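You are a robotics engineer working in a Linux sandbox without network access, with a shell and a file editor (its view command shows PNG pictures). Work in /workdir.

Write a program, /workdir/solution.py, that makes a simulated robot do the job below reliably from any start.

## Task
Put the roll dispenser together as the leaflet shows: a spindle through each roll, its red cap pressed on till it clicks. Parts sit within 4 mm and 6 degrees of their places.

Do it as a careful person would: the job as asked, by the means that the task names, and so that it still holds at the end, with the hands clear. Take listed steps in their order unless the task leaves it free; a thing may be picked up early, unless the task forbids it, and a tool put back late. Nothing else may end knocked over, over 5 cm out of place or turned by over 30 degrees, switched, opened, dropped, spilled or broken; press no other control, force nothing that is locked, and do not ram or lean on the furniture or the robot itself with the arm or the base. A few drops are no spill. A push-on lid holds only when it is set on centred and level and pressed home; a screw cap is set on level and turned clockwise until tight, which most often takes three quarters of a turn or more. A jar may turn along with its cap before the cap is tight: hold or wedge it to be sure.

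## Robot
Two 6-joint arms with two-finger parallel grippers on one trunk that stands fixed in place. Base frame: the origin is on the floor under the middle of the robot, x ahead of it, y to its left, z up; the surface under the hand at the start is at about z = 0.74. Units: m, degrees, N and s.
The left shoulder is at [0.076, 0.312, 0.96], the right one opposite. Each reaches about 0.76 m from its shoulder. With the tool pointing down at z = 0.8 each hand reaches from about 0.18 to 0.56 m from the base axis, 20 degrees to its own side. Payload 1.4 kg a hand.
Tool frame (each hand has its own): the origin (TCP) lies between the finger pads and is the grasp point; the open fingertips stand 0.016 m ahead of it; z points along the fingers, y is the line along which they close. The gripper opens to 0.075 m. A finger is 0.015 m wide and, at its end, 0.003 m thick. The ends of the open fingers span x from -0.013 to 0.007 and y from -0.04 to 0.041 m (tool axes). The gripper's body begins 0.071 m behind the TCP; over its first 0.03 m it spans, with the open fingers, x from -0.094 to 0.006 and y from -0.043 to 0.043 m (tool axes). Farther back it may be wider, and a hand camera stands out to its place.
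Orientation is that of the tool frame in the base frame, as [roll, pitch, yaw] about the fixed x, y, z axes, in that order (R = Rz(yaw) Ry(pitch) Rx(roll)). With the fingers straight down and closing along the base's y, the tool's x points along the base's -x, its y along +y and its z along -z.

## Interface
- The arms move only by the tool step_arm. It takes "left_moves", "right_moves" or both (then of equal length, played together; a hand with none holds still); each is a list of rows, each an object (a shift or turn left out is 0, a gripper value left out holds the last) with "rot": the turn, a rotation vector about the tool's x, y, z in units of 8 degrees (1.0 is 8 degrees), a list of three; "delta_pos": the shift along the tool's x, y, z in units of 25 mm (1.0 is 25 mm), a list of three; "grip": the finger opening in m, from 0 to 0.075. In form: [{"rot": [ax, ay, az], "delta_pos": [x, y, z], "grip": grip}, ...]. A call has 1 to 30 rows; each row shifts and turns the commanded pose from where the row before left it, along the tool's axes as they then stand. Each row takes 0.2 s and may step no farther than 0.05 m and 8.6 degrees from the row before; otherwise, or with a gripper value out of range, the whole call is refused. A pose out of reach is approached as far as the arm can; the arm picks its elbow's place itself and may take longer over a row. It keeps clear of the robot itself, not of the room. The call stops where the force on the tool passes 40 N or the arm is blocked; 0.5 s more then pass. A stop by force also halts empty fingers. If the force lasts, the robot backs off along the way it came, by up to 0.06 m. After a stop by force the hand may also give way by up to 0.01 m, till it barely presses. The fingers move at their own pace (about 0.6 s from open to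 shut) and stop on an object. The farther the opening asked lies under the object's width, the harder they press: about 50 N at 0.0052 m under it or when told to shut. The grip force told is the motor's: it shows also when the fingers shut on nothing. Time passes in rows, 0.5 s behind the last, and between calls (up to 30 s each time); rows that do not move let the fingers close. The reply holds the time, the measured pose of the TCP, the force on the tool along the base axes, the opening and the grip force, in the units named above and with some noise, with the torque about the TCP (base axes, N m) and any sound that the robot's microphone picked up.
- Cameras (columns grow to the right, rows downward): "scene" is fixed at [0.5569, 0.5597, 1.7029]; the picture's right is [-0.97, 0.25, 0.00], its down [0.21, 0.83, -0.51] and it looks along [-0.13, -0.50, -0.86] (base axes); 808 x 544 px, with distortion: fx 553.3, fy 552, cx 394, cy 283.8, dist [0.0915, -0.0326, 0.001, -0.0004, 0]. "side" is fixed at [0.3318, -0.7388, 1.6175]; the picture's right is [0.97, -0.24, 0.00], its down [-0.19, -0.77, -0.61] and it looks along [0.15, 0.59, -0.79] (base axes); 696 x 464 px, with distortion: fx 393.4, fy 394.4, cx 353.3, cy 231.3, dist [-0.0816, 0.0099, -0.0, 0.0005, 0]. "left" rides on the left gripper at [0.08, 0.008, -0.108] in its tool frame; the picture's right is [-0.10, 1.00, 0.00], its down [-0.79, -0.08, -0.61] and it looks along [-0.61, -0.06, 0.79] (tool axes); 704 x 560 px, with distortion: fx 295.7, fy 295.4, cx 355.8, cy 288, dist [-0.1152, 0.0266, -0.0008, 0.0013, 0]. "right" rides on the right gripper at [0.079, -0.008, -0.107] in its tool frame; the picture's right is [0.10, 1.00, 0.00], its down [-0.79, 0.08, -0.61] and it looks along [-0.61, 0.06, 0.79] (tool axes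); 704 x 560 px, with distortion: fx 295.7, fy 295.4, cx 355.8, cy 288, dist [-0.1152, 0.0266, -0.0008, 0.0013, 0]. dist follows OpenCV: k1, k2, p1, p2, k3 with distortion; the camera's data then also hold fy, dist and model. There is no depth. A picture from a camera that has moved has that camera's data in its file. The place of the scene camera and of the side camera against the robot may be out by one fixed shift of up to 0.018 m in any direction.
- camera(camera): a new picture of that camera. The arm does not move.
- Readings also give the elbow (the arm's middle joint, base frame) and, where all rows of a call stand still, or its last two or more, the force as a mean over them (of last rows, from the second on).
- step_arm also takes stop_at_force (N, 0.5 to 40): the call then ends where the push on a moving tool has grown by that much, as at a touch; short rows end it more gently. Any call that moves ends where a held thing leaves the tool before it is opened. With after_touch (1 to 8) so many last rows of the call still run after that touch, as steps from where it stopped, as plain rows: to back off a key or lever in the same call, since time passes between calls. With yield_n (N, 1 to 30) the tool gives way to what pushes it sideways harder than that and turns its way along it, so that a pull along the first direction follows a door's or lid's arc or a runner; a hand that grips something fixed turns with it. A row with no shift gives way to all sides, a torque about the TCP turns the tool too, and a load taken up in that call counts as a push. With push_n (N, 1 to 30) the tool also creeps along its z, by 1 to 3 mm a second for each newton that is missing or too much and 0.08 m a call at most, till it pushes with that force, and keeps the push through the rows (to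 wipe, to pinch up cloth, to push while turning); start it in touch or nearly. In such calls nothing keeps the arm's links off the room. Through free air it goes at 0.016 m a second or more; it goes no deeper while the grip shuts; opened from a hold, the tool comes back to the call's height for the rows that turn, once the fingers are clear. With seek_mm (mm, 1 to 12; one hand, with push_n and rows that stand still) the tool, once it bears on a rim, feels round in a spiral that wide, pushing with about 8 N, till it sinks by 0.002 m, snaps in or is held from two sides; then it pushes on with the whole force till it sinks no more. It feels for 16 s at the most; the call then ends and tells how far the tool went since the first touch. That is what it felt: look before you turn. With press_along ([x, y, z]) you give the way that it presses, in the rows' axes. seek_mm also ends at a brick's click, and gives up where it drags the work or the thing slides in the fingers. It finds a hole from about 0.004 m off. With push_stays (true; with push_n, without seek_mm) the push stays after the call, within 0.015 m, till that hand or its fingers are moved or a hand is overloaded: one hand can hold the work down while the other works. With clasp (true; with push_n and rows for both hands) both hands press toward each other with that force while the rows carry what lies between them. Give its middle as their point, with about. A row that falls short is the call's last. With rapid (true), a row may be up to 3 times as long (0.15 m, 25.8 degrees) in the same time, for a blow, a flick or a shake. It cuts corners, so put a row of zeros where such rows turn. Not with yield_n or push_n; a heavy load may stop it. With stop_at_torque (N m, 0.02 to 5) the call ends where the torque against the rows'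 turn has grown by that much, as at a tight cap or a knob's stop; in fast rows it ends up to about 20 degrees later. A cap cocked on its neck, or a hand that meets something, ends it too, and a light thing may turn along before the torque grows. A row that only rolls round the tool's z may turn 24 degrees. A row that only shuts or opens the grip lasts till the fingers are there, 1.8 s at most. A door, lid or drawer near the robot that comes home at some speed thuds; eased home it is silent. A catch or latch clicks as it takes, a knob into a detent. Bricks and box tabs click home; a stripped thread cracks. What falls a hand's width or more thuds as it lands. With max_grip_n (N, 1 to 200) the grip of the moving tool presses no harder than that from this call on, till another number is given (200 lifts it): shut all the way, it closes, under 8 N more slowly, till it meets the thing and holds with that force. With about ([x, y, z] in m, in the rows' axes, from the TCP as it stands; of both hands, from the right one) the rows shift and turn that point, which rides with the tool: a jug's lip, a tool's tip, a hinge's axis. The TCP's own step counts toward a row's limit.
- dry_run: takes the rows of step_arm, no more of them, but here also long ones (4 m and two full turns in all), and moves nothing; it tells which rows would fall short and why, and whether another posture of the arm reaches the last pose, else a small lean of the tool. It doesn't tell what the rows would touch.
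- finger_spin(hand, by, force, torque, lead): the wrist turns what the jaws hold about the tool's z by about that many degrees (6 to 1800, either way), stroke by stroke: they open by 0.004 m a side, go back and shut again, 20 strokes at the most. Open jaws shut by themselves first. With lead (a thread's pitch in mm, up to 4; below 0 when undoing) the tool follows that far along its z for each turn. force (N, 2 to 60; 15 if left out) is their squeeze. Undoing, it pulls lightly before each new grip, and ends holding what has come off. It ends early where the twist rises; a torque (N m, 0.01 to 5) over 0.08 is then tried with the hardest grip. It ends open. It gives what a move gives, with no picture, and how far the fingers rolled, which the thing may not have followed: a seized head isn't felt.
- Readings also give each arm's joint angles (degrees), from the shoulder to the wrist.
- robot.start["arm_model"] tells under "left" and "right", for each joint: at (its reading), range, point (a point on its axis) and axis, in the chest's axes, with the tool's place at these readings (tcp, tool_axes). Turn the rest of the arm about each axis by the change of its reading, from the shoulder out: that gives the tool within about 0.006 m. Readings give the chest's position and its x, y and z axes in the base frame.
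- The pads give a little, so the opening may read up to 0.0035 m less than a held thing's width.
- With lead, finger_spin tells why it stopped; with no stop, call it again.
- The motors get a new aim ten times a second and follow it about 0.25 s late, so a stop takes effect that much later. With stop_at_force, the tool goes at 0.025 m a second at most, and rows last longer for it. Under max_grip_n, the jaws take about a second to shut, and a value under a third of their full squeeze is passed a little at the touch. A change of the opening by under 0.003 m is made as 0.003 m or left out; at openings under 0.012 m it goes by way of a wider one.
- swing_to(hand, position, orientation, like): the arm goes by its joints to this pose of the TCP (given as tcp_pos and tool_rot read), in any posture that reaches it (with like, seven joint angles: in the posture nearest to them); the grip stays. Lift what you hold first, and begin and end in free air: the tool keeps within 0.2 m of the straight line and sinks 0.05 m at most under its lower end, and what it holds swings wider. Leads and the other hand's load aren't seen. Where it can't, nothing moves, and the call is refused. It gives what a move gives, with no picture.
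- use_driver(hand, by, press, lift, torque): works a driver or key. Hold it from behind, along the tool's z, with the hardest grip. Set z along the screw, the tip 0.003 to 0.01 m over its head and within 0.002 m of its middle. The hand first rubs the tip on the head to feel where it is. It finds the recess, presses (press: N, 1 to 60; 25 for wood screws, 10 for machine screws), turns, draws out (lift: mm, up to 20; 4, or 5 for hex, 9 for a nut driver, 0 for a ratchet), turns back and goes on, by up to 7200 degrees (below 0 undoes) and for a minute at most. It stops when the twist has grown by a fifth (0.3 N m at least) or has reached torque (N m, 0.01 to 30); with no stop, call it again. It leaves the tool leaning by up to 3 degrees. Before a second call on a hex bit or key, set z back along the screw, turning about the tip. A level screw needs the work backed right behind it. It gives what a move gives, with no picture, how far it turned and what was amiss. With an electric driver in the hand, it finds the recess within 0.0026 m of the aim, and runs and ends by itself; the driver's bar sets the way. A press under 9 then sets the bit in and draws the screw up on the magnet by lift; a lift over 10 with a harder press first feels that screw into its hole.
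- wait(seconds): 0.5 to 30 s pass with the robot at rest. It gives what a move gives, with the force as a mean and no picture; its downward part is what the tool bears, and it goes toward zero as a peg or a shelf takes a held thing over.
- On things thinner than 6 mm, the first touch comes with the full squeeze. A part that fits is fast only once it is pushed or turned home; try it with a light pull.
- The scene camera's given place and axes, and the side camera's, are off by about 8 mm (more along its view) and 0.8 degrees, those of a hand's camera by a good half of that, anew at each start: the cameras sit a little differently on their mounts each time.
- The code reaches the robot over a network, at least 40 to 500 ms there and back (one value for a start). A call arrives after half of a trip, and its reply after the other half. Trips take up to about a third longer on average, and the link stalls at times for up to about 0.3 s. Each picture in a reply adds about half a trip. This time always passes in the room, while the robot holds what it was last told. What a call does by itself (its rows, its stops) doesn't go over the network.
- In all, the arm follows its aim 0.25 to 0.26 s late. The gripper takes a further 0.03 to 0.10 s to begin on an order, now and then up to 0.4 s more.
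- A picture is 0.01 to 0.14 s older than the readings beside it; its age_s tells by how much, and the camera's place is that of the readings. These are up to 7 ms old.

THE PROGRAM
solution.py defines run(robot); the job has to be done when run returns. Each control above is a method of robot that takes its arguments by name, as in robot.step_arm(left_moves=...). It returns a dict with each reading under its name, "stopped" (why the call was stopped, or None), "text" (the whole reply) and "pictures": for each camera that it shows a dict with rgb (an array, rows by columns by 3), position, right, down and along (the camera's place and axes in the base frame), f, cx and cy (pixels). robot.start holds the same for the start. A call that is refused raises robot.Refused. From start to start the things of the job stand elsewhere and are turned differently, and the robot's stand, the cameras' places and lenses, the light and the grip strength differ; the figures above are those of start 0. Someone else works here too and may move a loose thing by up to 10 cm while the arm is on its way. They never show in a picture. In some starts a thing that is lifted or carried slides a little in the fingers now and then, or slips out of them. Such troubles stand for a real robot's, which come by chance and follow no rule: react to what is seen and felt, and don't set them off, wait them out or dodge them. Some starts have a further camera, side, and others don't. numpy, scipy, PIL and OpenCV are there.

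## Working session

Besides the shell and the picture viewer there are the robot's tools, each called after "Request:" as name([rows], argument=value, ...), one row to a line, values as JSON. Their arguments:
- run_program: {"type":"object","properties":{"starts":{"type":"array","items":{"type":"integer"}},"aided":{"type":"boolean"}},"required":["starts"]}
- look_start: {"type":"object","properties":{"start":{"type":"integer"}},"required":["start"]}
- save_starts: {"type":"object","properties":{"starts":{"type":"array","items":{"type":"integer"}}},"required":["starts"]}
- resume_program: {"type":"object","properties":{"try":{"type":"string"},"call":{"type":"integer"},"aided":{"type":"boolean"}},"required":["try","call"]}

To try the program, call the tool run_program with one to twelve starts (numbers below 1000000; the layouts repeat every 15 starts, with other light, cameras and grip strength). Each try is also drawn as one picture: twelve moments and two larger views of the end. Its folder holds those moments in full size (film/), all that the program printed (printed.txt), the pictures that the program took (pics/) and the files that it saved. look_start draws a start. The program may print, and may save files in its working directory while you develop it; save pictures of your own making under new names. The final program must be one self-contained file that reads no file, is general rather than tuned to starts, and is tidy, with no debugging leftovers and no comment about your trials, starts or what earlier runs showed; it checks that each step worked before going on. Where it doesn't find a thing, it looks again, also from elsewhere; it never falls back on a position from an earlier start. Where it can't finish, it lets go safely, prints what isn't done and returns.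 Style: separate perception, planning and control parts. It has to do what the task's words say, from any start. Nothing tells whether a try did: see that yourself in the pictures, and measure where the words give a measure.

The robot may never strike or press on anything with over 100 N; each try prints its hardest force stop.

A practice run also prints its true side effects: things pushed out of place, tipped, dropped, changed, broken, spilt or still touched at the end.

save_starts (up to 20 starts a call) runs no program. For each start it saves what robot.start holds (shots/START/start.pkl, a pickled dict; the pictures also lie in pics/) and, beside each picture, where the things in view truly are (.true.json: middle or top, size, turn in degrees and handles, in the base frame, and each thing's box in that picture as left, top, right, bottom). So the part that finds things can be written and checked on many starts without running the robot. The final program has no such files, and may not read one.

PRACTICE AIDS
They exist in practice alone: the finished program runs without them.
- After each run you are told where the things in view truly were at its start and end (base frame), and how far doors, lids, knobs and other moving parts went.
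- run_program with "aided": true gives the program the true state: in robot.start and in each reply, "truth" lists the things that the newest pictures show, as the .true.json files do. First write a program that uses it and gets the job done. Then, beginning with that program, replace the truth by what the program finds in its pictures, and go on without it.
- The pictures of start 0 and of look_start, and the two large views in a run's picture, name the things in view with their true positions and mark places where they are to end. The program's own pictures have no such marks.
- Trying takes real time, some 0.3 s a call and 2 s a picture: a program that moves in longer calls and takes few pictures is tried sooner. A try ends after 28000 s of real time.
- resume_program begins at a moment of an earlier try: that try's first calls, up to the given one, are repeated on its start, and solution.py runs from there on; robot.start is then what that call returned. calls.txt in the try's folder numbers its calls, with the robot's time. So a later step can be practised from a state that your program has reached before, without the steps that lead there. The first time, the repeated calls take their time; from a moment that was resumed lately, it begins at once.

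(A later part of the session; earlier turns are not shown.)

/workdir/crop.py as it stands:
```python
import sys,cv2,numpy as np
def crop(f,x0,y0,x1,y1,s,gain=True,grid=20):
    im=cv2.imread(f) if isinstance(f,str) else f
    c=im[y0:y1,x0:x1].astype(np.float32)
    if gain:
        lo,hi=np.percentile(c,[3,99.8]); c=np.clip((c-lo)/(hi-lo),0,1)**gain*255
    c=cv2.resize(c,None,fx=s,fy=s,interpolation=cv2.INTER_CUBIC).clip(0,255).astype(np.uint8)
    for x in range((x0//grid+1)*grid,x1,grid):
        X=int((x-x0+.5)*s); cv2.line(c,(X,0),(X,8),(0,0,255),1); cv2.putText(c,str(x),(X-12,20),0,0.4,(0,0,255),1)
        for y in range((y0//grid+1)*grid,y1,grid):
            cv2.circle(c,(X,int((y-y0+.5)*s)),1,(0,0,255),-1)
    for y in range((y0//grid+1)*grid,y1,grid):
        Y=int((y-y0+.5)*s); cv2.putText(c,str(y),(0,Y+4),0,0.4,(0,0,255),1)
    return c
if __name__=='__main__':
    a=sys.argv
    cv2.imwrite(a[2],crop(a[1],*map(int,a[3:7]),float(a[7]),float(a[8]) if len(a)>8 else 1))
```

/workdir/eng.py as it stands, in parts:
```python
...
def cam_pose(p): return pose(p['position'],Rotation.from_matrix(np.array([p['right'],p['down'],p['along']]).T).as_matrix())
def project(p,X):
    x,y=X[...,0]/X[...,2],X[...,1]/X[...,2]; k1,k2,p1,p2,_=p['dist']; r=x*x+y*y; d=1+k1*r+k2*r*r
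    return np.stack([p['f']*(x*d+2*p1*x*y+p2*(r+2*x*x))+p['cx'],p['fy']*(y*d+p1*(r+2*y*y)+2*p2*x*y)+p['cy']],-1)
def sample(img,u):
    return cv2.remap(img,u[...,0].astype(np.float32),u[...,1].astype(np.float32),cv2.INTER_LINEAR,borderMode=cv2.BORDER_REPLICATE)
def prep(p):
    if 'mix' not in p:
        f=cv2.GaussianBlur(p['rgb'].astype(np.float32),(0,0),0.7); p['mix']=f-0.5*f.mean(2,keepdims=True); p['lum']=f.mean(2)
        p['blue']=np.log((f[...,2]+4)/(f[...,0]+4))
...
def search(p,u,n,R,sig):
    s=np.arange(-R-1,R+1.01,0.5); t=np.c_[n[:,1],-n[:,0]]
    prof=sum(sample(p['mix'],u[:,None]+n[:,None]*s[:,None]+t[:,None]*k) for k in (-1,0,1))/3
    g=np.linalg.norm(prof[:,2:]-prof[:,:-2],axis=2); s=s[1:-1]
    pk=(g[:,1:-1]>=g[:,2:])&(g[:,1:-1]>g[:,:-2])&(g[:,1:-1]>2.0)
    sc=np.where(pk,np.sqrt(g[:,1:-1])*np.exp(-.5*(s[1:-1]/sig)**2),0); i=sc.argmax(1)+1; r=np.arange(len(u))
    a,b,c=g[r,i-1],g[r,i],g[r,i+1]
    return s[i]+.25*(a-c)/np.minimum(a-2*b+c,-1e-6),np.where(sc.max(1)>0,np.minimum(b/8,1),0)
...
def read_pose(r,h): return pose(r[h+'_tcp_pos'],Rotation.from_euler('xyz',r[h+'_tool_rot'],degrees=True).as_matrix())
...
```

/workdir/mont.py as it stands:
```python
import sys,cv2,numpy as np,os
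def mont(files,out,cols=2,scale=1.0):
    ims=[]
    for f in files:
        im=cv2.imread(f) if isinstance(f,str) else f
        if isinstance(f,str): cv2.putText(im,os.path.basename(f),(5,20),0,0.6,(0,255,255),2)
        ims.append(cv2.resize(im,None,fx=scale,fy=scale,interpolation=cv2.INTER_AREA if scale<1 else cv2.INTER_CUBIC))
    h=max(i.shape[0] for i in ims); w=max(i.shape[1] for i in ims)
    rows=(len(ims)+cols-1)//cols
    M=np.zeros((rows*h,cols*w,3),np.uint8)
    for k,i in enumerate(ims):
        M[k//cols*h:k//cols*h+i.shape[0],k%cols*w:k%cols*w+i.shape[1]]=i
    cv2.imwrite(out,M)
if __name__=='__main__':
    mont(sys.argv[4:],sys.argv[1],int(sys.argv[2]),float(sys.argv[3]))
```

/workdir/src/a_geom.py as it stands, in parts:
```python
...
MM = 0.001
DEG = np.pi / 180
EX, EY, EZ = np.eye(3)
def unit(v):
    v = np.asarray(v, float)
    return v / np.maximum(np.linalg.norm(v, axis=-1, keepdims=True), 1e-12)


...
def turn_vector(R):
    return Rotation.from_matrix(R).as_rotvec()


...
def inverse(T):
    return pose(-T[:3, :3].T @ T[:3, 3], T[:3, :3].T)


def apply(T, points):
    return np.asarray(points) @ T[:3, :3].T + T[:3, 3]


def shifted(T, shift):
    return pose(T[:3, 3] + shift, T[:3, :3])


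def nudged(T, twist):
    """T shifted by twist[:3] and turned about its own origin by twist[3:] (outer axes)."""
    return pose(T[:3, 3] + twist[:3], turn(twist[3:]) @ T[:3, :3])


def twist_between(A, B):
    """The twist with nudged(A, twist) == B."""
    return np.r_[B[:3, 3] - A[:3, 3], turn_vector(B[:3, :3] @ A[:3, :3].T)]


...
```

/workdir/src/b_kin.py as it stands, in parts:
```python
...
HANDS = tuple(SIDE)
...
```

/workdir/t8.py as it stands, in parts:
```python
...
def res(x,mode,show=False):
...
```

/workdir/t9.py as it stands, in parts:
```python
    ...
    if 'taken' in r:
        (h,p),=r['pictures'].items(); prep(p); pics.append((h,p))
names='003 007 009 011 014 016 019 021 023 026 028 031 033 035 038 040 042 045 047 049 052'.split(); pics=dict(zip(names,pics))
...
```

View /workdir/v/a.png

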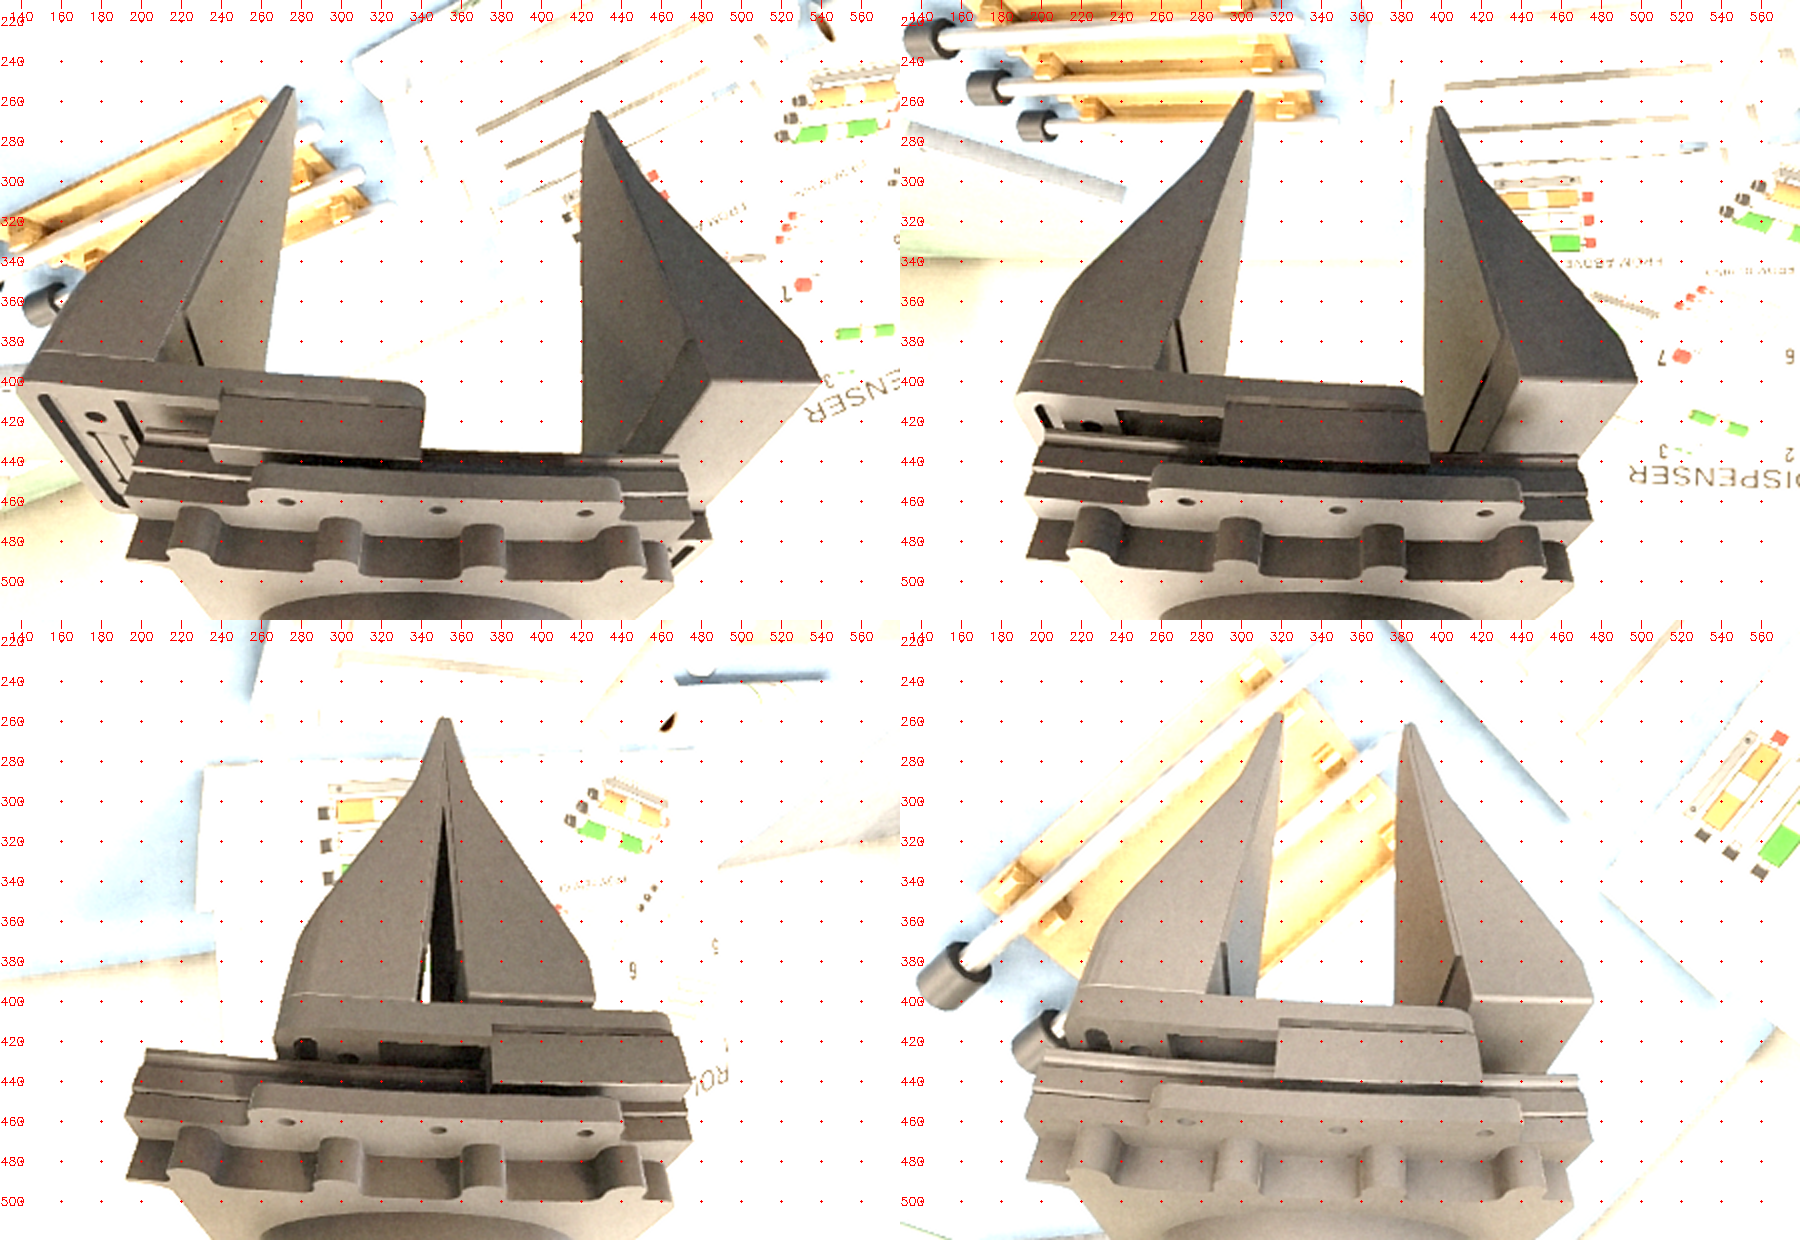

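View /workdir/v/b.png

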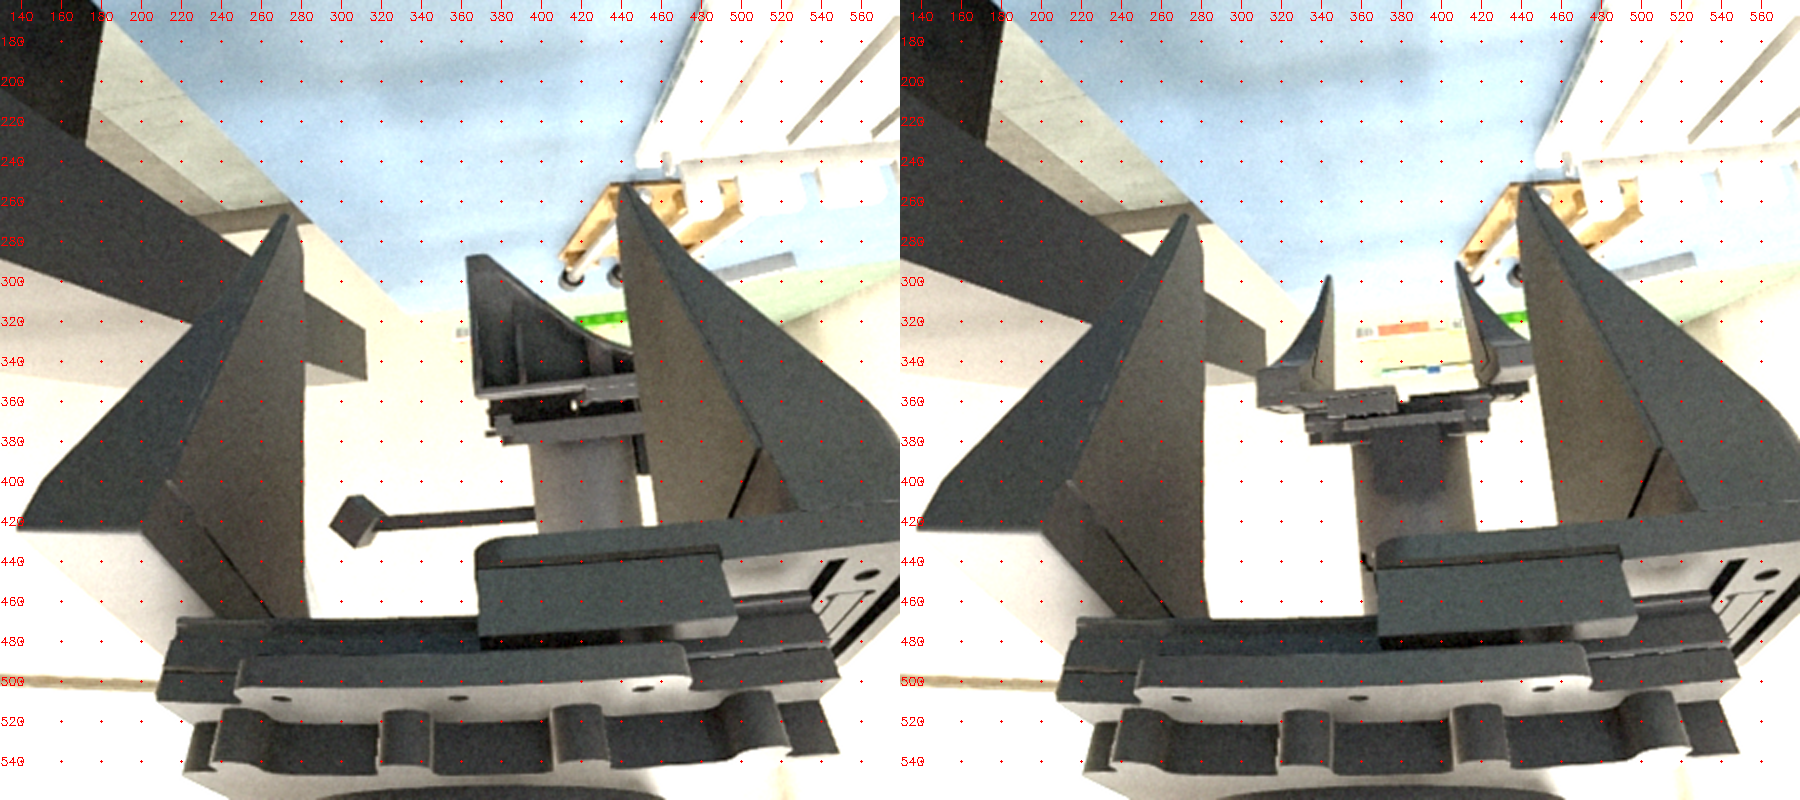

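```bash
cd /workdir; cat > t2.py <<'E'
exec(open('t8.py').read().split('for mode in')[0])
from mont import mont
r=least_squares(res,np.zeros(51),args=(2,),x_scale=.01); res(r.x,2,True)
mount={h:nudged([x[2] for x in rows if x[0]==h][0],r.x[3+24*i:][6:12]) for i,h in enumerate(HANDS)}
for h in HANDS: print(h,mount[h][:3,3]/MM)
log=pickle.load(open('runs/004_start2/log.pkl','rb'))[1:43]
for x in log: prep(x[2])
def ray(p,u):
    K=np.array([[p['f'],0,p['cx']],[0,p['fy'],p['cy']],[0,0,1]]); return np.r_[cv2.undistortPoints(np.array([[u]],float),K,np.array(p['dist']))[0,0],1]
def tri(obs):
    A=np.zeros((3,3)); b=np.zeros(3)
    for i,s,u in obs:
        h,rd,p,_=log[i]; M=mount[h]; d=unit(M[:3,:3]@ray(p,u)); o=M[:3,3]-s*EY*rd[h+'_width']/2; Q=np.eye(3)-np.outer(d,d); A+=Q; b+=Q@o
    return np.linalg.solve(A,b)/MM
def px(k,x,y): return (130+(x-900*(k%2))/2-.5,210+(y-620*(k//2))/2-.5)
print('tip R',tri([(0,1,px(0,596,111)),(2,1,px(1,1438,106)),(5,1,px(2,446,717)),(3,1,px(3,1410,723))]))
print('tip L',tri([(0,-1,px(0,289,87)),(2,-1,px(1,1248,91)),(5,-1,px(2,442,717)),(3,-1,px(3,1279,713))]))
print('base outer R',tri([(0,1,px(0,822,381)),(2,1,px(1,1638,381)),(5,1,px(2,596,1001)),(3,1,px(3,1593,1001))]))
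print('base inner R',tri([(0,1,px(0,712,381)),(2,1,px(1,1519,381)),(5,1,px(2,467,1001)),(3,1,px(3,1472,1001))]))
print('knee R',tri([(0,1,px(0,791,326)),(2,1,px(1,1609,327)),(5,1,px(2,585,950)),(3,1,px(3,1572,947))]))
def on(i,u,axis,val):
    h,rd,p,_=log[i]; M=mount[h]; d=M[:3,:3]@ray(p,u); return (M[:3,3]+d*(val-M[axis,3])/d[axis])/MM
for u in [(596,111),(615,140),(630,175),(700,242),(791,326),(822,381),(688,337),(712,381)]: print('front',on(0,px(0,*u),0,.006))
for u in [(590,113),(584,150),(582,250),(582,350),(583,450)]: print('rear',on(0,px(0,*u),1,.0385))
for u in [(17,388),(422,385),(424,420),(127,462),(680,455),(127,555),(672,578)]: print('body',on(0,px(0,*u),0,.0))
pickle.dump(mount,open('mount2.pkl','wb'))
E
python3 t2.py
```

```text
[0.   1.76 0.21 0.23 0.15 0.  ] [ 0.    9.47  5.33  0.38  0.03 -0.  ]
[0.43 0.44 0.17]
[0.45 0.52 0.22]
left off [-0.63  0.11 -0.9   2.23  3.11 -3.53] mount [-3.19 -0.55  8.69 -0.09  0.18  0.13] 
  sag [-0.    0.01  0.07  0.33  0.47  0.  ] base [ 5.76 -6.61 -6.31  0.6  -0.16 -0.21]
right off [ 0.38  2.1  -1.09  0.52 -0.3  -0.5 ] mount [ 5.43  0.79 -6.1  -0.28 -0.22 -0.01] 
  sag [-0.   -0.02  0.12  0.22 -0.05 -0.  ] base [ 2.52 -3.75 -4.69 -0.27 -1.35  0.13]
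res [0.63 1.24 0.44 0.15 0.08 0.15]
left [  77.21    6.84 -100.04]
right [  84.24   -6.56 -114.04]
tip R [7.24 0.15 8.64]
tip L [ 6.6  -1.32  9.44]
base outer R [  7.74  22.72 -66.56]
base inner R [  8.02   3.39 -67.21]
knee R [  5.5   23.41 -54.87]
front [ 6.   38.1  10.34]
front [ 6.   40.31 -1.8 ]
front [  6.    40.8  -14.78]
front [  6.    50.47 -34.48]
front [  6.    61.07 -54.28]
front [  6.    61.67 -65.24]
front [  6.    40.7  -57.16]
front [  6.    42.16 -65.41]
rear [ 1.98 38.5  15.48]
rear [-7.66 38.5  11.93]
rear [-25.09  38.5   -8.38]
rear [-39.64  38.5  -29.08]
rear [-51.99  38.5  -49.2 ]
body [  0.   -64.37 -70.39]
body [  0.    -2.93 -64.2 ]
body [  0.    -2.44 -70.07]
body [  0.   -43.45 -79.62]
body [  0.    36.36 -74.59]
body [  0.   -39.07 -91.24]
body [  0.    30.5  -91.45]
```

```bash
cd /workdir; cat > t2.py <<'E'
exec(open('eng.py').read())
from mont import mont
from scipy.optimize import least_squares
log=pickle.load(open('runs/004_start2/log.pkl','rb'))
views=[];M0={}
for h,r,p,_ in log[1:43]:
    M0.setdefault((2,h),inverse(read_pose(r,h))@cam_pose(p)); views.append(((2,h),r[h+'_width'],p))
for s in range(15):
    st=pickle.load(open(f'shots/{s}/start.pkl','rb'))
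    for h in HANDS:
        p=st['pictures'][h]; M0.setdefault((s,h),inverse(read_pose(st,h))@cam_pose(p)); views.append(((s,h),st[h+'_width'],p))
for v in views: prep(v[2])
M=dict(M0)
V=np.array([(6,24,-58),(6,23.5,-48),(6,13,-28),(6,4,-9),(6,2.7,4),(6,1.2,16),(6,0,16),(-7,0,16),(-25,.7,-3),(-40,1.6,-23)],float)
free=[(i,k) for i in range(len(V)) for k in (0,1) if (i,k) not in ((5,0),(6,0),(6,1))]
cnt=[5,8,8,6,5,1,6,8,8]
def pts(V,w):
    X=np.vstack([a+np.outer((np.arange(n)+.5)/n,b-a) for a,b,n in zip(V,V[1:],cnt)])*MM+EY*w/2; t=np.repeat(unit(np.diff(V,axis=0)),cnt,0)
    return np.vstack([X,X*[1,-1,1]]),np.vstack([t,-t*[1,-1,1]])
def geom(V,w,p,M):
    X,t=pts(V,w); T=inverse(M); u=project(p,apply(T,X)); tt=unit(project(p,apply(T,X+t*1e-4))-u); return u,np.c_[-tt[:,1],tt[:,0]]
rng=np.random.default_rng(0)
for key in M:
    k,w,p=[v for v in views if v[0]==key][0]; L=np.log(cv2.GaussianBlur(p['lum'],(0,0),1.5)+10); X,t=pts(V,w)
    for sg,off in ((.006,5),(.002,3),(.0007,2)):
        u,n=geom(V,w,p,M[key]); D=rng.normal(size=(3000,3))*sg; T=inverse(M[key]); U=project(p,apply(T,X[None]-D[:,None]))
        sc=np.tanh(2*(sample(L,U+n*off)-sample(L,U-n*off))).mean(1); M[key]=shifted(M[key],D[np.argsort(-sc)[:5]].mean(0))
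    if key[0]<2: print(key,sc.max(),sc.min())
keys=list(M)
for R,sig in ((5,3),(3,2),(2,1),(2,1),(2,.7)):
    obs=[]
    for k,w,p in views:
        u,n=geom(V,w,p,M[k]); d,wt=search(p,u,n,R,sig); ok=np.ones(len(u))
        if w<.025: ok=np.tile(np.repeat([1,1,1,1,1,1,0,0,0],cnt),2)
        ok=ok*(u[:,1]<395)
        obs.append((u+n*d[:,None],n,np.sqrt(wt*ok)))
    def unpack(x):
        W=V.copy()
        for (i,k),a in zip(free,x): W[i,k]+=a
        return W,{k:nudged(M[k],x[len(free)+6*i:][:6]*([MM]*3+[DEG]*3)) for i,k in enumerate(keys)}
    def f(x):
        W,MM_=unpack(x); out=[x[:len(free)]/5]
        for k in keys: out.append(twist_between(M0[k],MM_[k])/([10*MM]*3+[.5*DEG]*3))
        for (k,w,p),(u0,n,wt) in zip(views,obs): out.append(((project(p,apply(inverse(MM_[k]),pts(W,w)[0]))-u0)*n).sum(1)*wt/.5)
        return np.concatenate(out)
    r=least_squares(f,np.zeros(len(free)+6*len(keys)),loss='cauchy',max_nfev=6); V,M=unpack(r.x); print(r.cost,np.median(np.abs(r.fun))*.5)
print(V)
E=np.array([twist_between(M0[k],M[k])/([MM]*3+[DEG]*3) for k in keys]); print(E[:6],E.mean(0),E.std(0),np.abs(E).max(0))
print(np.array([M0[k][:3,3]/MM for k in keys])[:8])
ims=[]
for k,w,p in views[:2]+views[21:23]+views[42:58:2]:
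    u,n=geom(V,w,p,M[k]); z=1.3; im=cv2.resize(p['rgb'][:,:,::-1],None,fx=z,fy=z)
    for a in u: cv2.circle(im,tuple(((a+.5)*z*16-8).astype(int).tolist()),12,(255,0,255),-1,shift=4)
    ims.append(im[280:600,160:760])
mont(ims,'v/a.png',3,1)
pickle.dump((V,M),open('finger.pkl','wb'))
E
time python3 t2.py
```

```text
(0, 'left') 0.69575584 0.22633412
(0, 'right') 0.7645565 0.18783589
(1, 'left') 0.72276866 0.17746896
(1, 'right') 0.7241123 0.21490069
2348.130884818238 0.26615443988293885
1310.7759859998896 0.13036323986445086
908.8552254286266 0.11024766149942954
855.9094070711046 0.10527591139249681
841.6206504308511 0.10359054705838863
[[  9.12  22.62 -58.  ]
 [  6.12  22.95 -48.  ]
 [  6.06  14.62 -28.  ]
 [  5.34   7.58  -9.  ]
 [  6.     4.89   4.  ]
 [  6.     2.67  16.  ]
 [  6.     0.    16.  ]
 [ -5.36  -0.07  16.  ]
 [-21.83   0.15  -3.  ]
 [-40.54   1.64 -23.  ]]
[[ 6.42  1.24 -1.98 -0.3  -0.3   0.17]
 [-3.55 -0.71 10.82 -0.08  0.18 -0.01]
 [-1.54  1.58 -3.24  0.   -0.56 -0.05]
 [ 5.26 -0.06 -9.15  0.   -0.31 -0.12]
 [ 7.15 -3.71  2.92 -0.03 -0.17 -0.02]
 [-1.12  3.76  3.61 -0.39  0.01 -0.17]] [ 0.53  0.64  0.2  -0.18 -0.04 -0.05] [4.39 3.12 4.01 0.25 0.26 0.24] [ 8.4   8.07 10.82  0.85  0.65  0.57]
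[[  78.81   -7.34 -107.94]
 [  80.41    7.39 -108.73]
 [  80.18    8.04 -108.45]
 [  79.03   -7.28 -107.67]
 [  79.35    8.46 -108.19]
 [  79.77   -8.41 -108.32]
 [  79.26    7.15 -108.19]
 [  80.83   -8.05 -108.3 ]]
real	4m13.843s
user	4m15.360s
sys	0m2.251s
```

View /workdir/v/a.png

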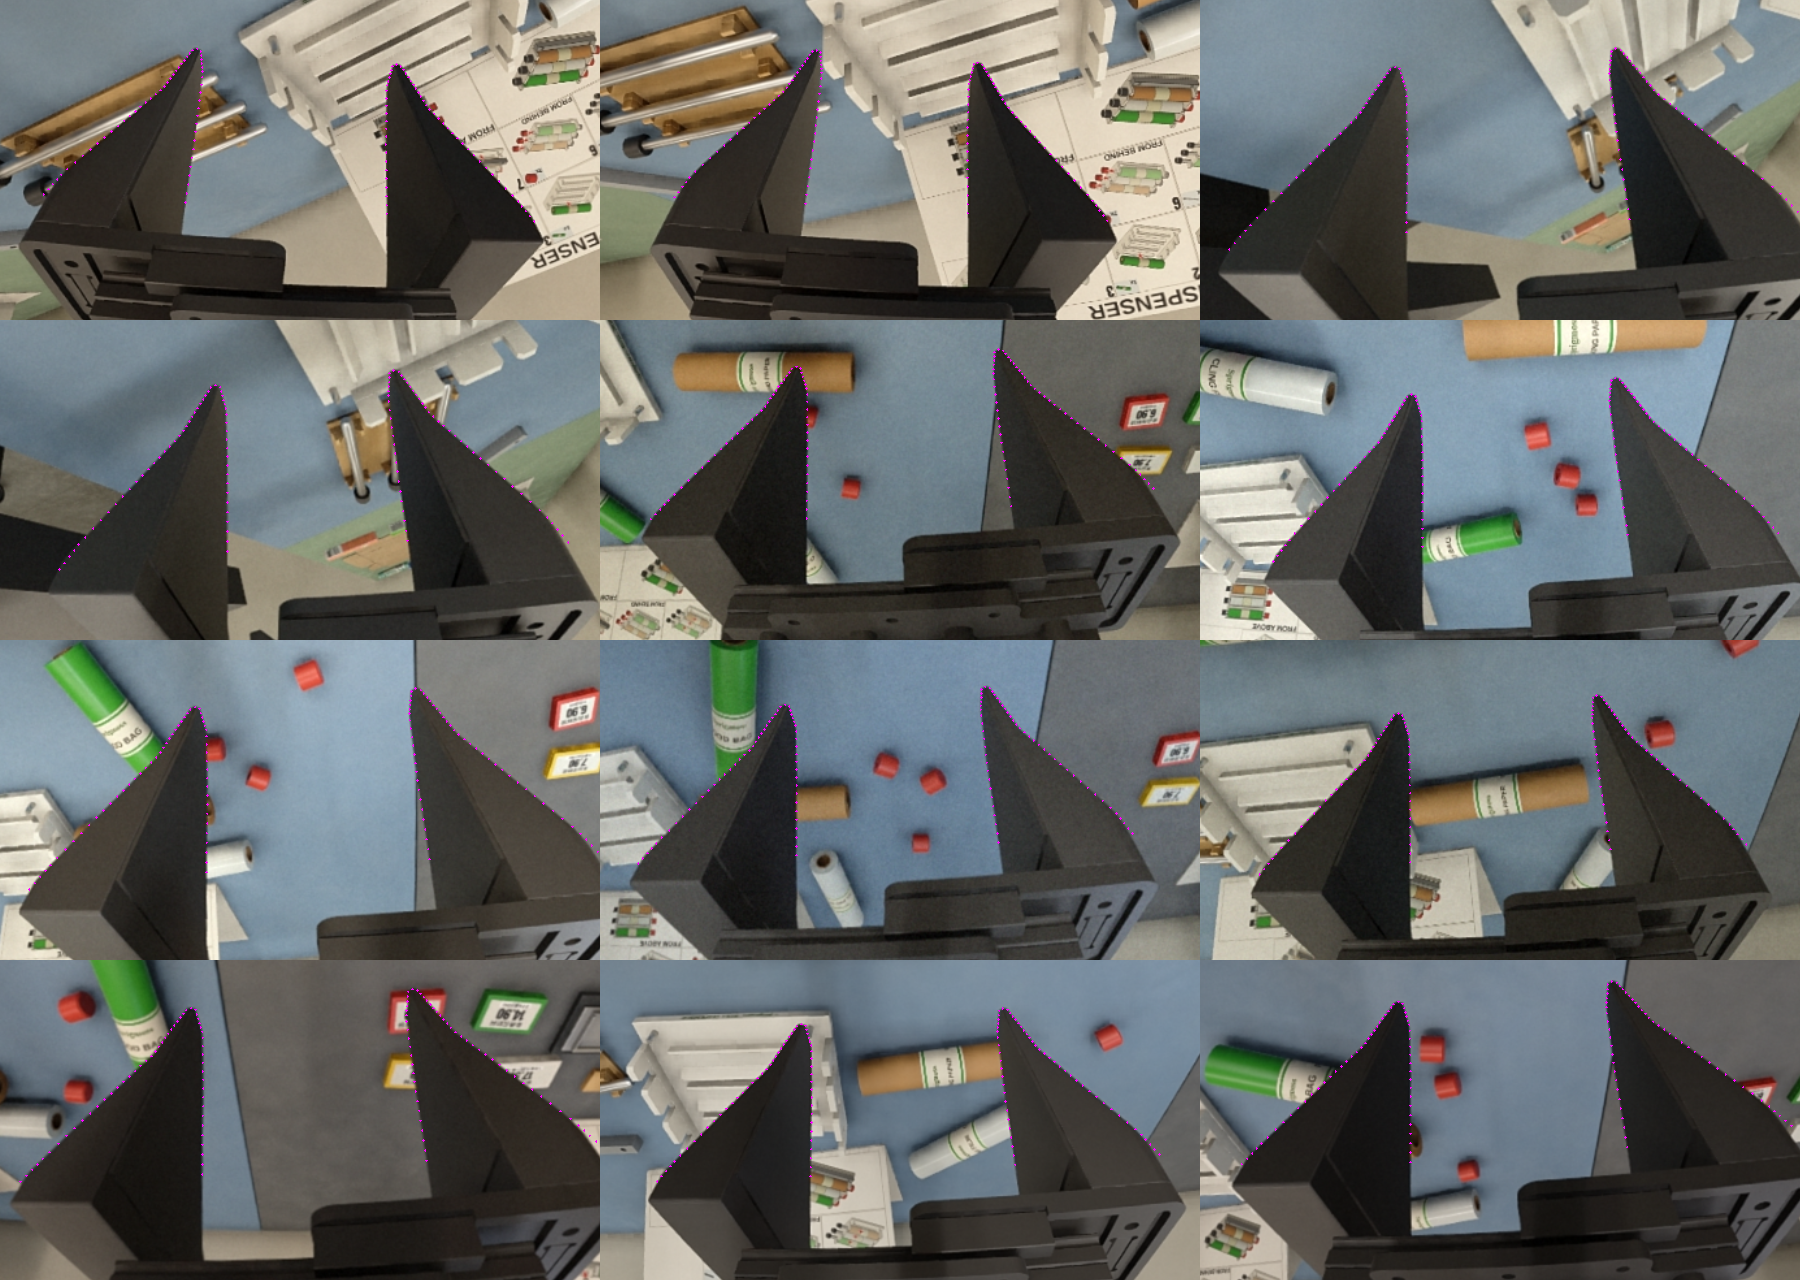

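```bash
cd /workdir; cat > t3.py <<'E'
exec(open('eng.py').read())
from mont import mont
def tones(rgb):
    L=np.log(cv2.GaussianBlur(rgb.astype(np.float32),(0,0),1.0)+4); return np.dstack([L[...,0]-L[...,1],L[...,2]-L[...,1],L.mean(2)])
def table(t):
    s=t[::4,::4].reshape(-1,3); s=s[s[:,2]>3.7]; b=s[:,1]-s[:,0]; c=np.median(s[b>np.percentile(b,88)],0)
    for i in range(3): m=np.linalg.norm(s[:,:2]-c[:2],axis=1)<.07; c=np.median(s[m],0)
    return c,m.mean()
log=pickle.load(open('runs/004_start2/log.pkl','rb'))[1:]
for h,r,p,_ in log[::3]: print(h,*table(tones(p['rgb'])),np.percentile(p['rgb'],[50,99]))
ims=[]
for s in range(15):
    st=pickle.load(open(f'shots/{s}/start.pkl','rb')); print(s,end=' ')
    for c in ('scene','side','left','right'):
        t=tones(st['pictures'][c]['rgb']); tc,fr=table(t); print(tc,'%.2f'%fr,end=' | ')
        if c in('scene','right','left') and s in (0,3,5,8,10,12):
            d=(t-tc)[::2,::2].reshape(-1,3); im=np.full((300,300,3),255,np.uint8); x=np.clip((d[:,0]+1.2)*100,0,299).astype(int); y=np.clip((-d[:,1]+.5)*120,0,299).astype(int); im[y,x]=st['pictures'][c]['rgb'][::2,::2,::-1].reshape(-1,3)
            for k in np.arange(-2,2.1,.5): cv2.line(im,(int((k+1.2)*100),0),(int((k+1.2)*100),299),(200,200,255) if k else (0,0,0)); cv2.line(im,(0,int((k+.5)*120)),(299,int((k+.5)*120)),(200,200,255) if k else (0,0,0))
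            ims.append(im)
    print()
mont(ims,'v/a.png',6,1)
E
python3 t3.py
```

```text
right [-0.1   0.06  4.88] 0.47968949852247167 [133. 228.]
right [-0.1   0.06  4.98] 0.4647513179941967 [142. 241.]
right [-0.1   0.06  4.87] 0.30796773023930385 [129. 214.]
right [-0.1   0.06  4.89] 0.3835939547479689 [133. 217.]
right [-0.1   0.06  4.83] 0.29175040897405935 [124. 198.]
right [-0.1   0.06  4.89] 0.46855632124127766 [128. 213.]
right [-0.1   0.06  4.94] 0.449809021072057 [134. 223.]
left [-0.13  0.07  4.93] 0.3142844215193883 [128. 220.]
left [-0.13  0.08  4.83] 0.3213055303717135 [124. 195.]
left [-0.14  0.08  4.85] 0.430034281643738 [127. 219.]
left [-0.13  0.08  4.89] 0.4296004653035658 [129. 211.]
left [-0.14  0.08  4.85] 0.3973313903183205 [119. 210.]
left [-0.13  0.07  4.92] 0.45654286559344237 [127. 208.]
left [-0.13  0.07  4.86] 0.4633343310386112 [120. 195.]
left [-0.14  0.08  4.86] 0.3556967864281687 [116. 236.]
0 [-0.12  0.06  4.78] 0.32 | [-0.12  0.05  4.84] 0.23 | [-0.14  0.06  4.85] 0.23 | [-0.11  0.03  4.86] 0.45 | 
1 [-0.17  0.12  4.85] 0.33 | [-0.15  0.09  4.94] 0.12 | [-0.16  0.11  5.04] 0.29 | [-0.19  0.13  4.77] 0.47 | 
2 [-0.12  0.08  4.96] 0.33 | [-0.12  0.08  4.95] 0.07 | [-0.14  0.09  5.05] 0.28 | [-0.1   0.06  5.01] 0.51 | 
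3 [-0.18  0.13  5.34] 0.28 | [-0.17  0.15  4.88] 0.12 | [-0.19  0.14  4.86] 0.24 | [-0.16  0.12  4.86] 0.33 | 
4 [-0.13  0.05  4.93] 0.25 | [-0.15  0.1   4.85] 0.33 | [-0.14  0.07  4.76] 0.46 | [-0.15  0.07  4.89] 0.48 | 
5 [-0.14  0.06  4.84] 0.30 | [-0.14  0.09  4.77] 0.21 | [-0.1   0.08  4.85] 0.25 | [-0.15  0.09  4.86] 0.25 | 
6 [-0.17  0.13  4.91] 0.28 | [-0.14  0.13  4.86] 0.07 | [-0.14  0.11  4.88] 0.46 | [-0.16  0.11  4.92] 0.30 | 
7 [-0.14  0.07  4.76] 0.27 | [-0.12  0.07  4.78] 0.32 | [-0.11  0.1   4.85] 0.24 | [-0.12  0.07  4.66] 0.50 | 
8 [-0.18  0.12  4.99] 0.27 | [-0.18  0.13  4.97] 0.21 | [-0.18  0.13  4.88] 0.52 | [-0.14  0.1   4.96] 0.47 | 
9 [-0.08  0.03  4.94] 0.16 | [-0.1   0.06  4.93] 0.29 | [-0.12  0.07  4.98] 0.25 | [-0.11  0.06  5.01] 0.32 | 
10 [-0.18  0.11  4.74] 0.33 | [-0.16  0.08  4.67] 0.30 | [-0.16  0.08  4.74] 0.27 | [-0.16  0.09  4.68] 0.43 | 
11 [-0.1   0.07  4.87] 0.31 | [-0.16  0.09  4.78] 0.30 | [-0.13  0.09  4.82] 0.30 | [-0.08  0.05  4.82] 0.32 | 
12 [-0.13  0.11  5.01] 0.19 | [-0.16  0.12  4.84] 0.20 | [-0.1   0.07  5.05] 0.39 | [-0.14  0.08  4.94] 0.28 | 
13 [-0.15  0.08  4.88] 0.32 | [-0.15  0.08  5.01] 0.13 | [-0.16  0.08  4.96] 0.23 | [-0.18  0.09  5.03] 0.34 | 
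14 [-0.06  0.04  5.04] 0.29 | [-0.16  0.09  5.07] 0.27 | [-0.1   0.04  5.02] 0.27 | [-0.13  0.06  5.02] 0.50 | 
```

View /workdir/v/a.png

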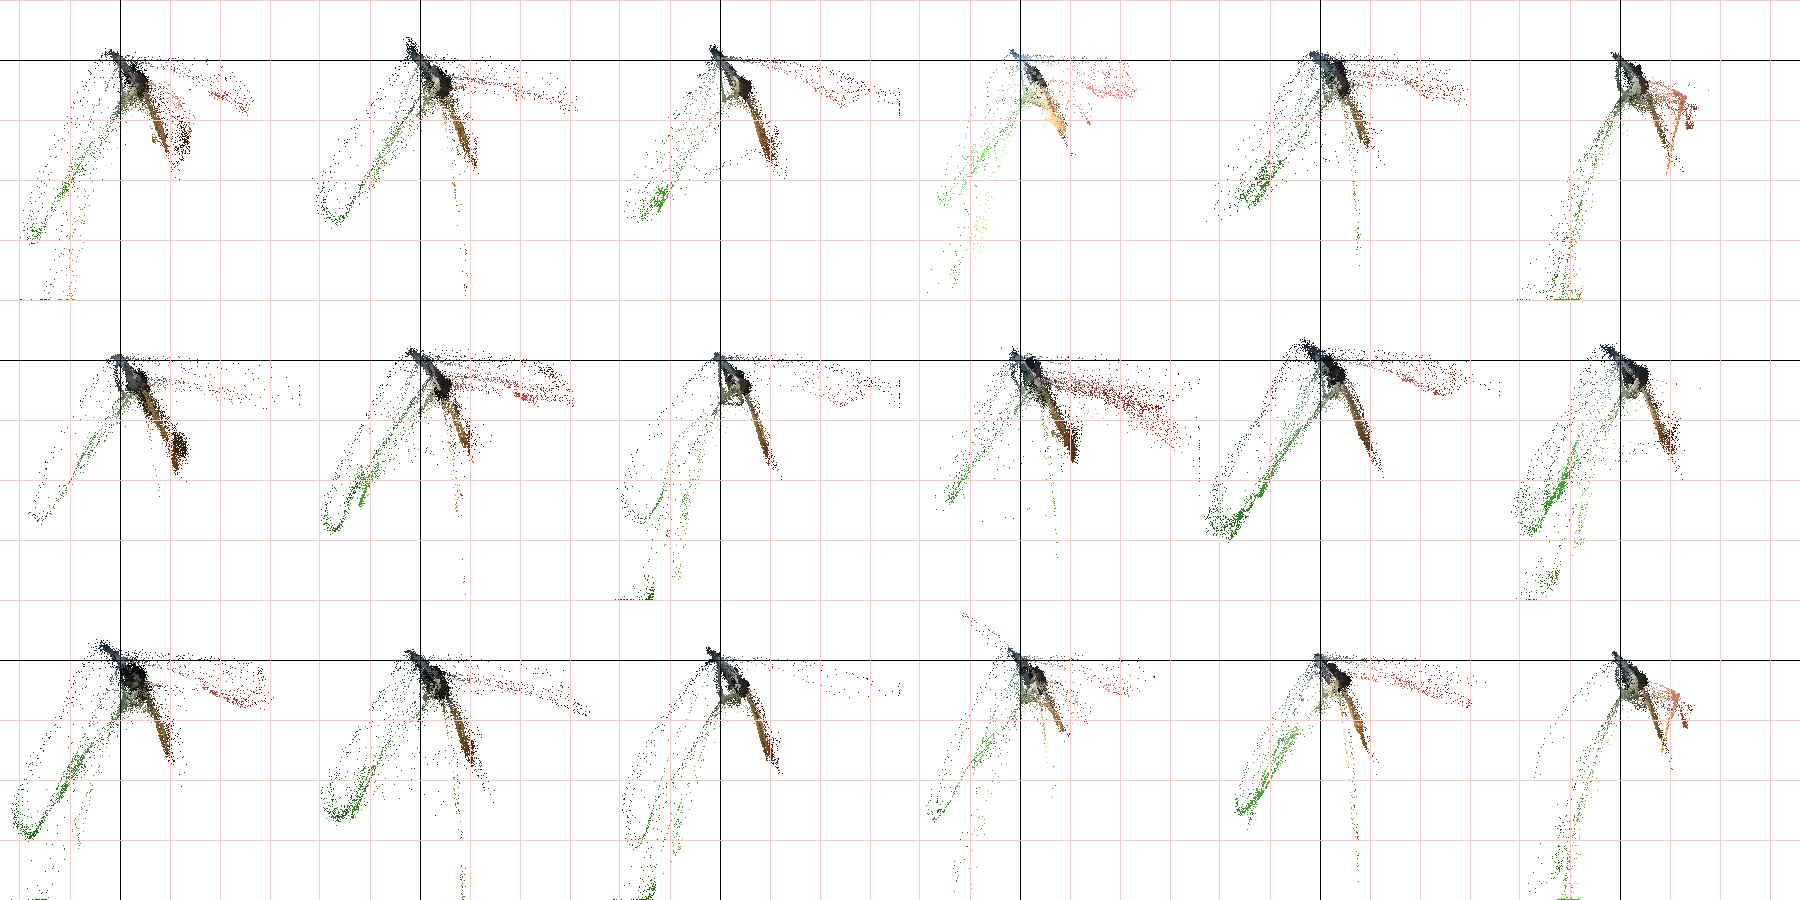

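```bash
cd /workdir; cat > t3.py <<'E'
exec(open('eng.py').read())
from mont import mont
from crop import crop
log=pickle.load(open('runs/004_start2/log.pkl','rb'))[1:]
print(np.array([r['left_tcp_pos']+r['left_tool_rot'] for h,r,p,_ in log[:6]])*[1000,1000,1000,1,1,1])
for h,r,p,_ in log[:8]+log[14:21]: M=inverse(read_pose(r,h))@cam_pose(p); print(M[:3,3]/MM,turn_vector(M[:3,:3])/DEG,p.get('age_s'))
print({k:v for k,v in p.items() if k!='rgb'})
ims=[crop('runs/003_start4/pics/031_right.png',400,80,620,260,4,0),crop('runs/003_start4/pics/049_left.png',100,180,320,320,4,0),crop('runs/003_start4/pics/026_right.png',100,20,340,280,3.5,0),crop('runs/003_start4/pics/023_right.png',280,10,520,200,3.6,0)]
mont(ims,'v/a.png',2,1)
E
python3 t3.py
```

```text
[[ 251.4  475.1 1013.5  179.5    0.  -179.8]
 [ 251.4  475.1 1013.5  179.5    0.  -179.8]
 [ 251.4  475.1 1013.5  179.5    0.  -179.8]
 [ 251.4  475.1 1013.5  179.5    0.  -179.8]
 [ 251.4  475.1 1013.5  179.5    0.  -179.8]
 [ 251.4  475.1 1013.5  179.5    0.  -179.8]]
[  78.81   -7.34 -107.94] [-30.49 -27.7   81.1 ] 0.041
[  79.01   -7.42 -107.89] [-30.56 -27.74  81.06] 0.041
[  78.79   -7.62 -107.95] [-30.56 -27.71  81.14] 0.018
[  79.44   -7.27 -108.21] [-30.54 -27.74  81.11] 0.025
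[  78.82   -7.66 -107.87] [-30.55 -27.8   81.1 ] 0.043
[  79.02   -7.88 -108.28] [-30.59 -27.73  81.13] 0.043
[  78.73   -7.74 -107.99] [-30.61 -27.69  81.1 ] 0.02
[  79.74   -8.9  -107.81] [-30.6  -27.74  81.1 ] 0.024
[  79.03   -7.61 -108.05] [-30.58 -27.72  81.1 ] 0.04
[  79.07   -8.04 -108.29] [-30.55 -27.77  81.16] 0.03
[  79.07   -7.86 -108.31] [-30.54 -27.75  81.11] 0.02
[  79.15   -7.82 -108.19] [-30.57 -27.75  81.06] 0.024
[  78.49   -8.1  -107.93] [-30.61 -27.71  81.09] 0.014
[  79.1    -7.95 -108.23] [-30.59 -27.71  81.14] 0.028
[  78.8    -8.33 -108.27] [-30.51 -27.75  81.13] 0.042
{'position': array([ 0.32, -0.09,  0.98]), 'right': array([-0.08,  1.  , -0.02]), 'down': array([0.67, 0.07, 0.74]), 'along': array([ 0.74,  0.04, -0.67]), 'f': 295.7, 'cx': 355.8, 'cy': 288.0, 'fy': 295.4, 'dist': array([-0.12,  0.03, -0.  ,  0.  ,  0.  ]), 'model': 'radial', 'age_s': 0.042}
```

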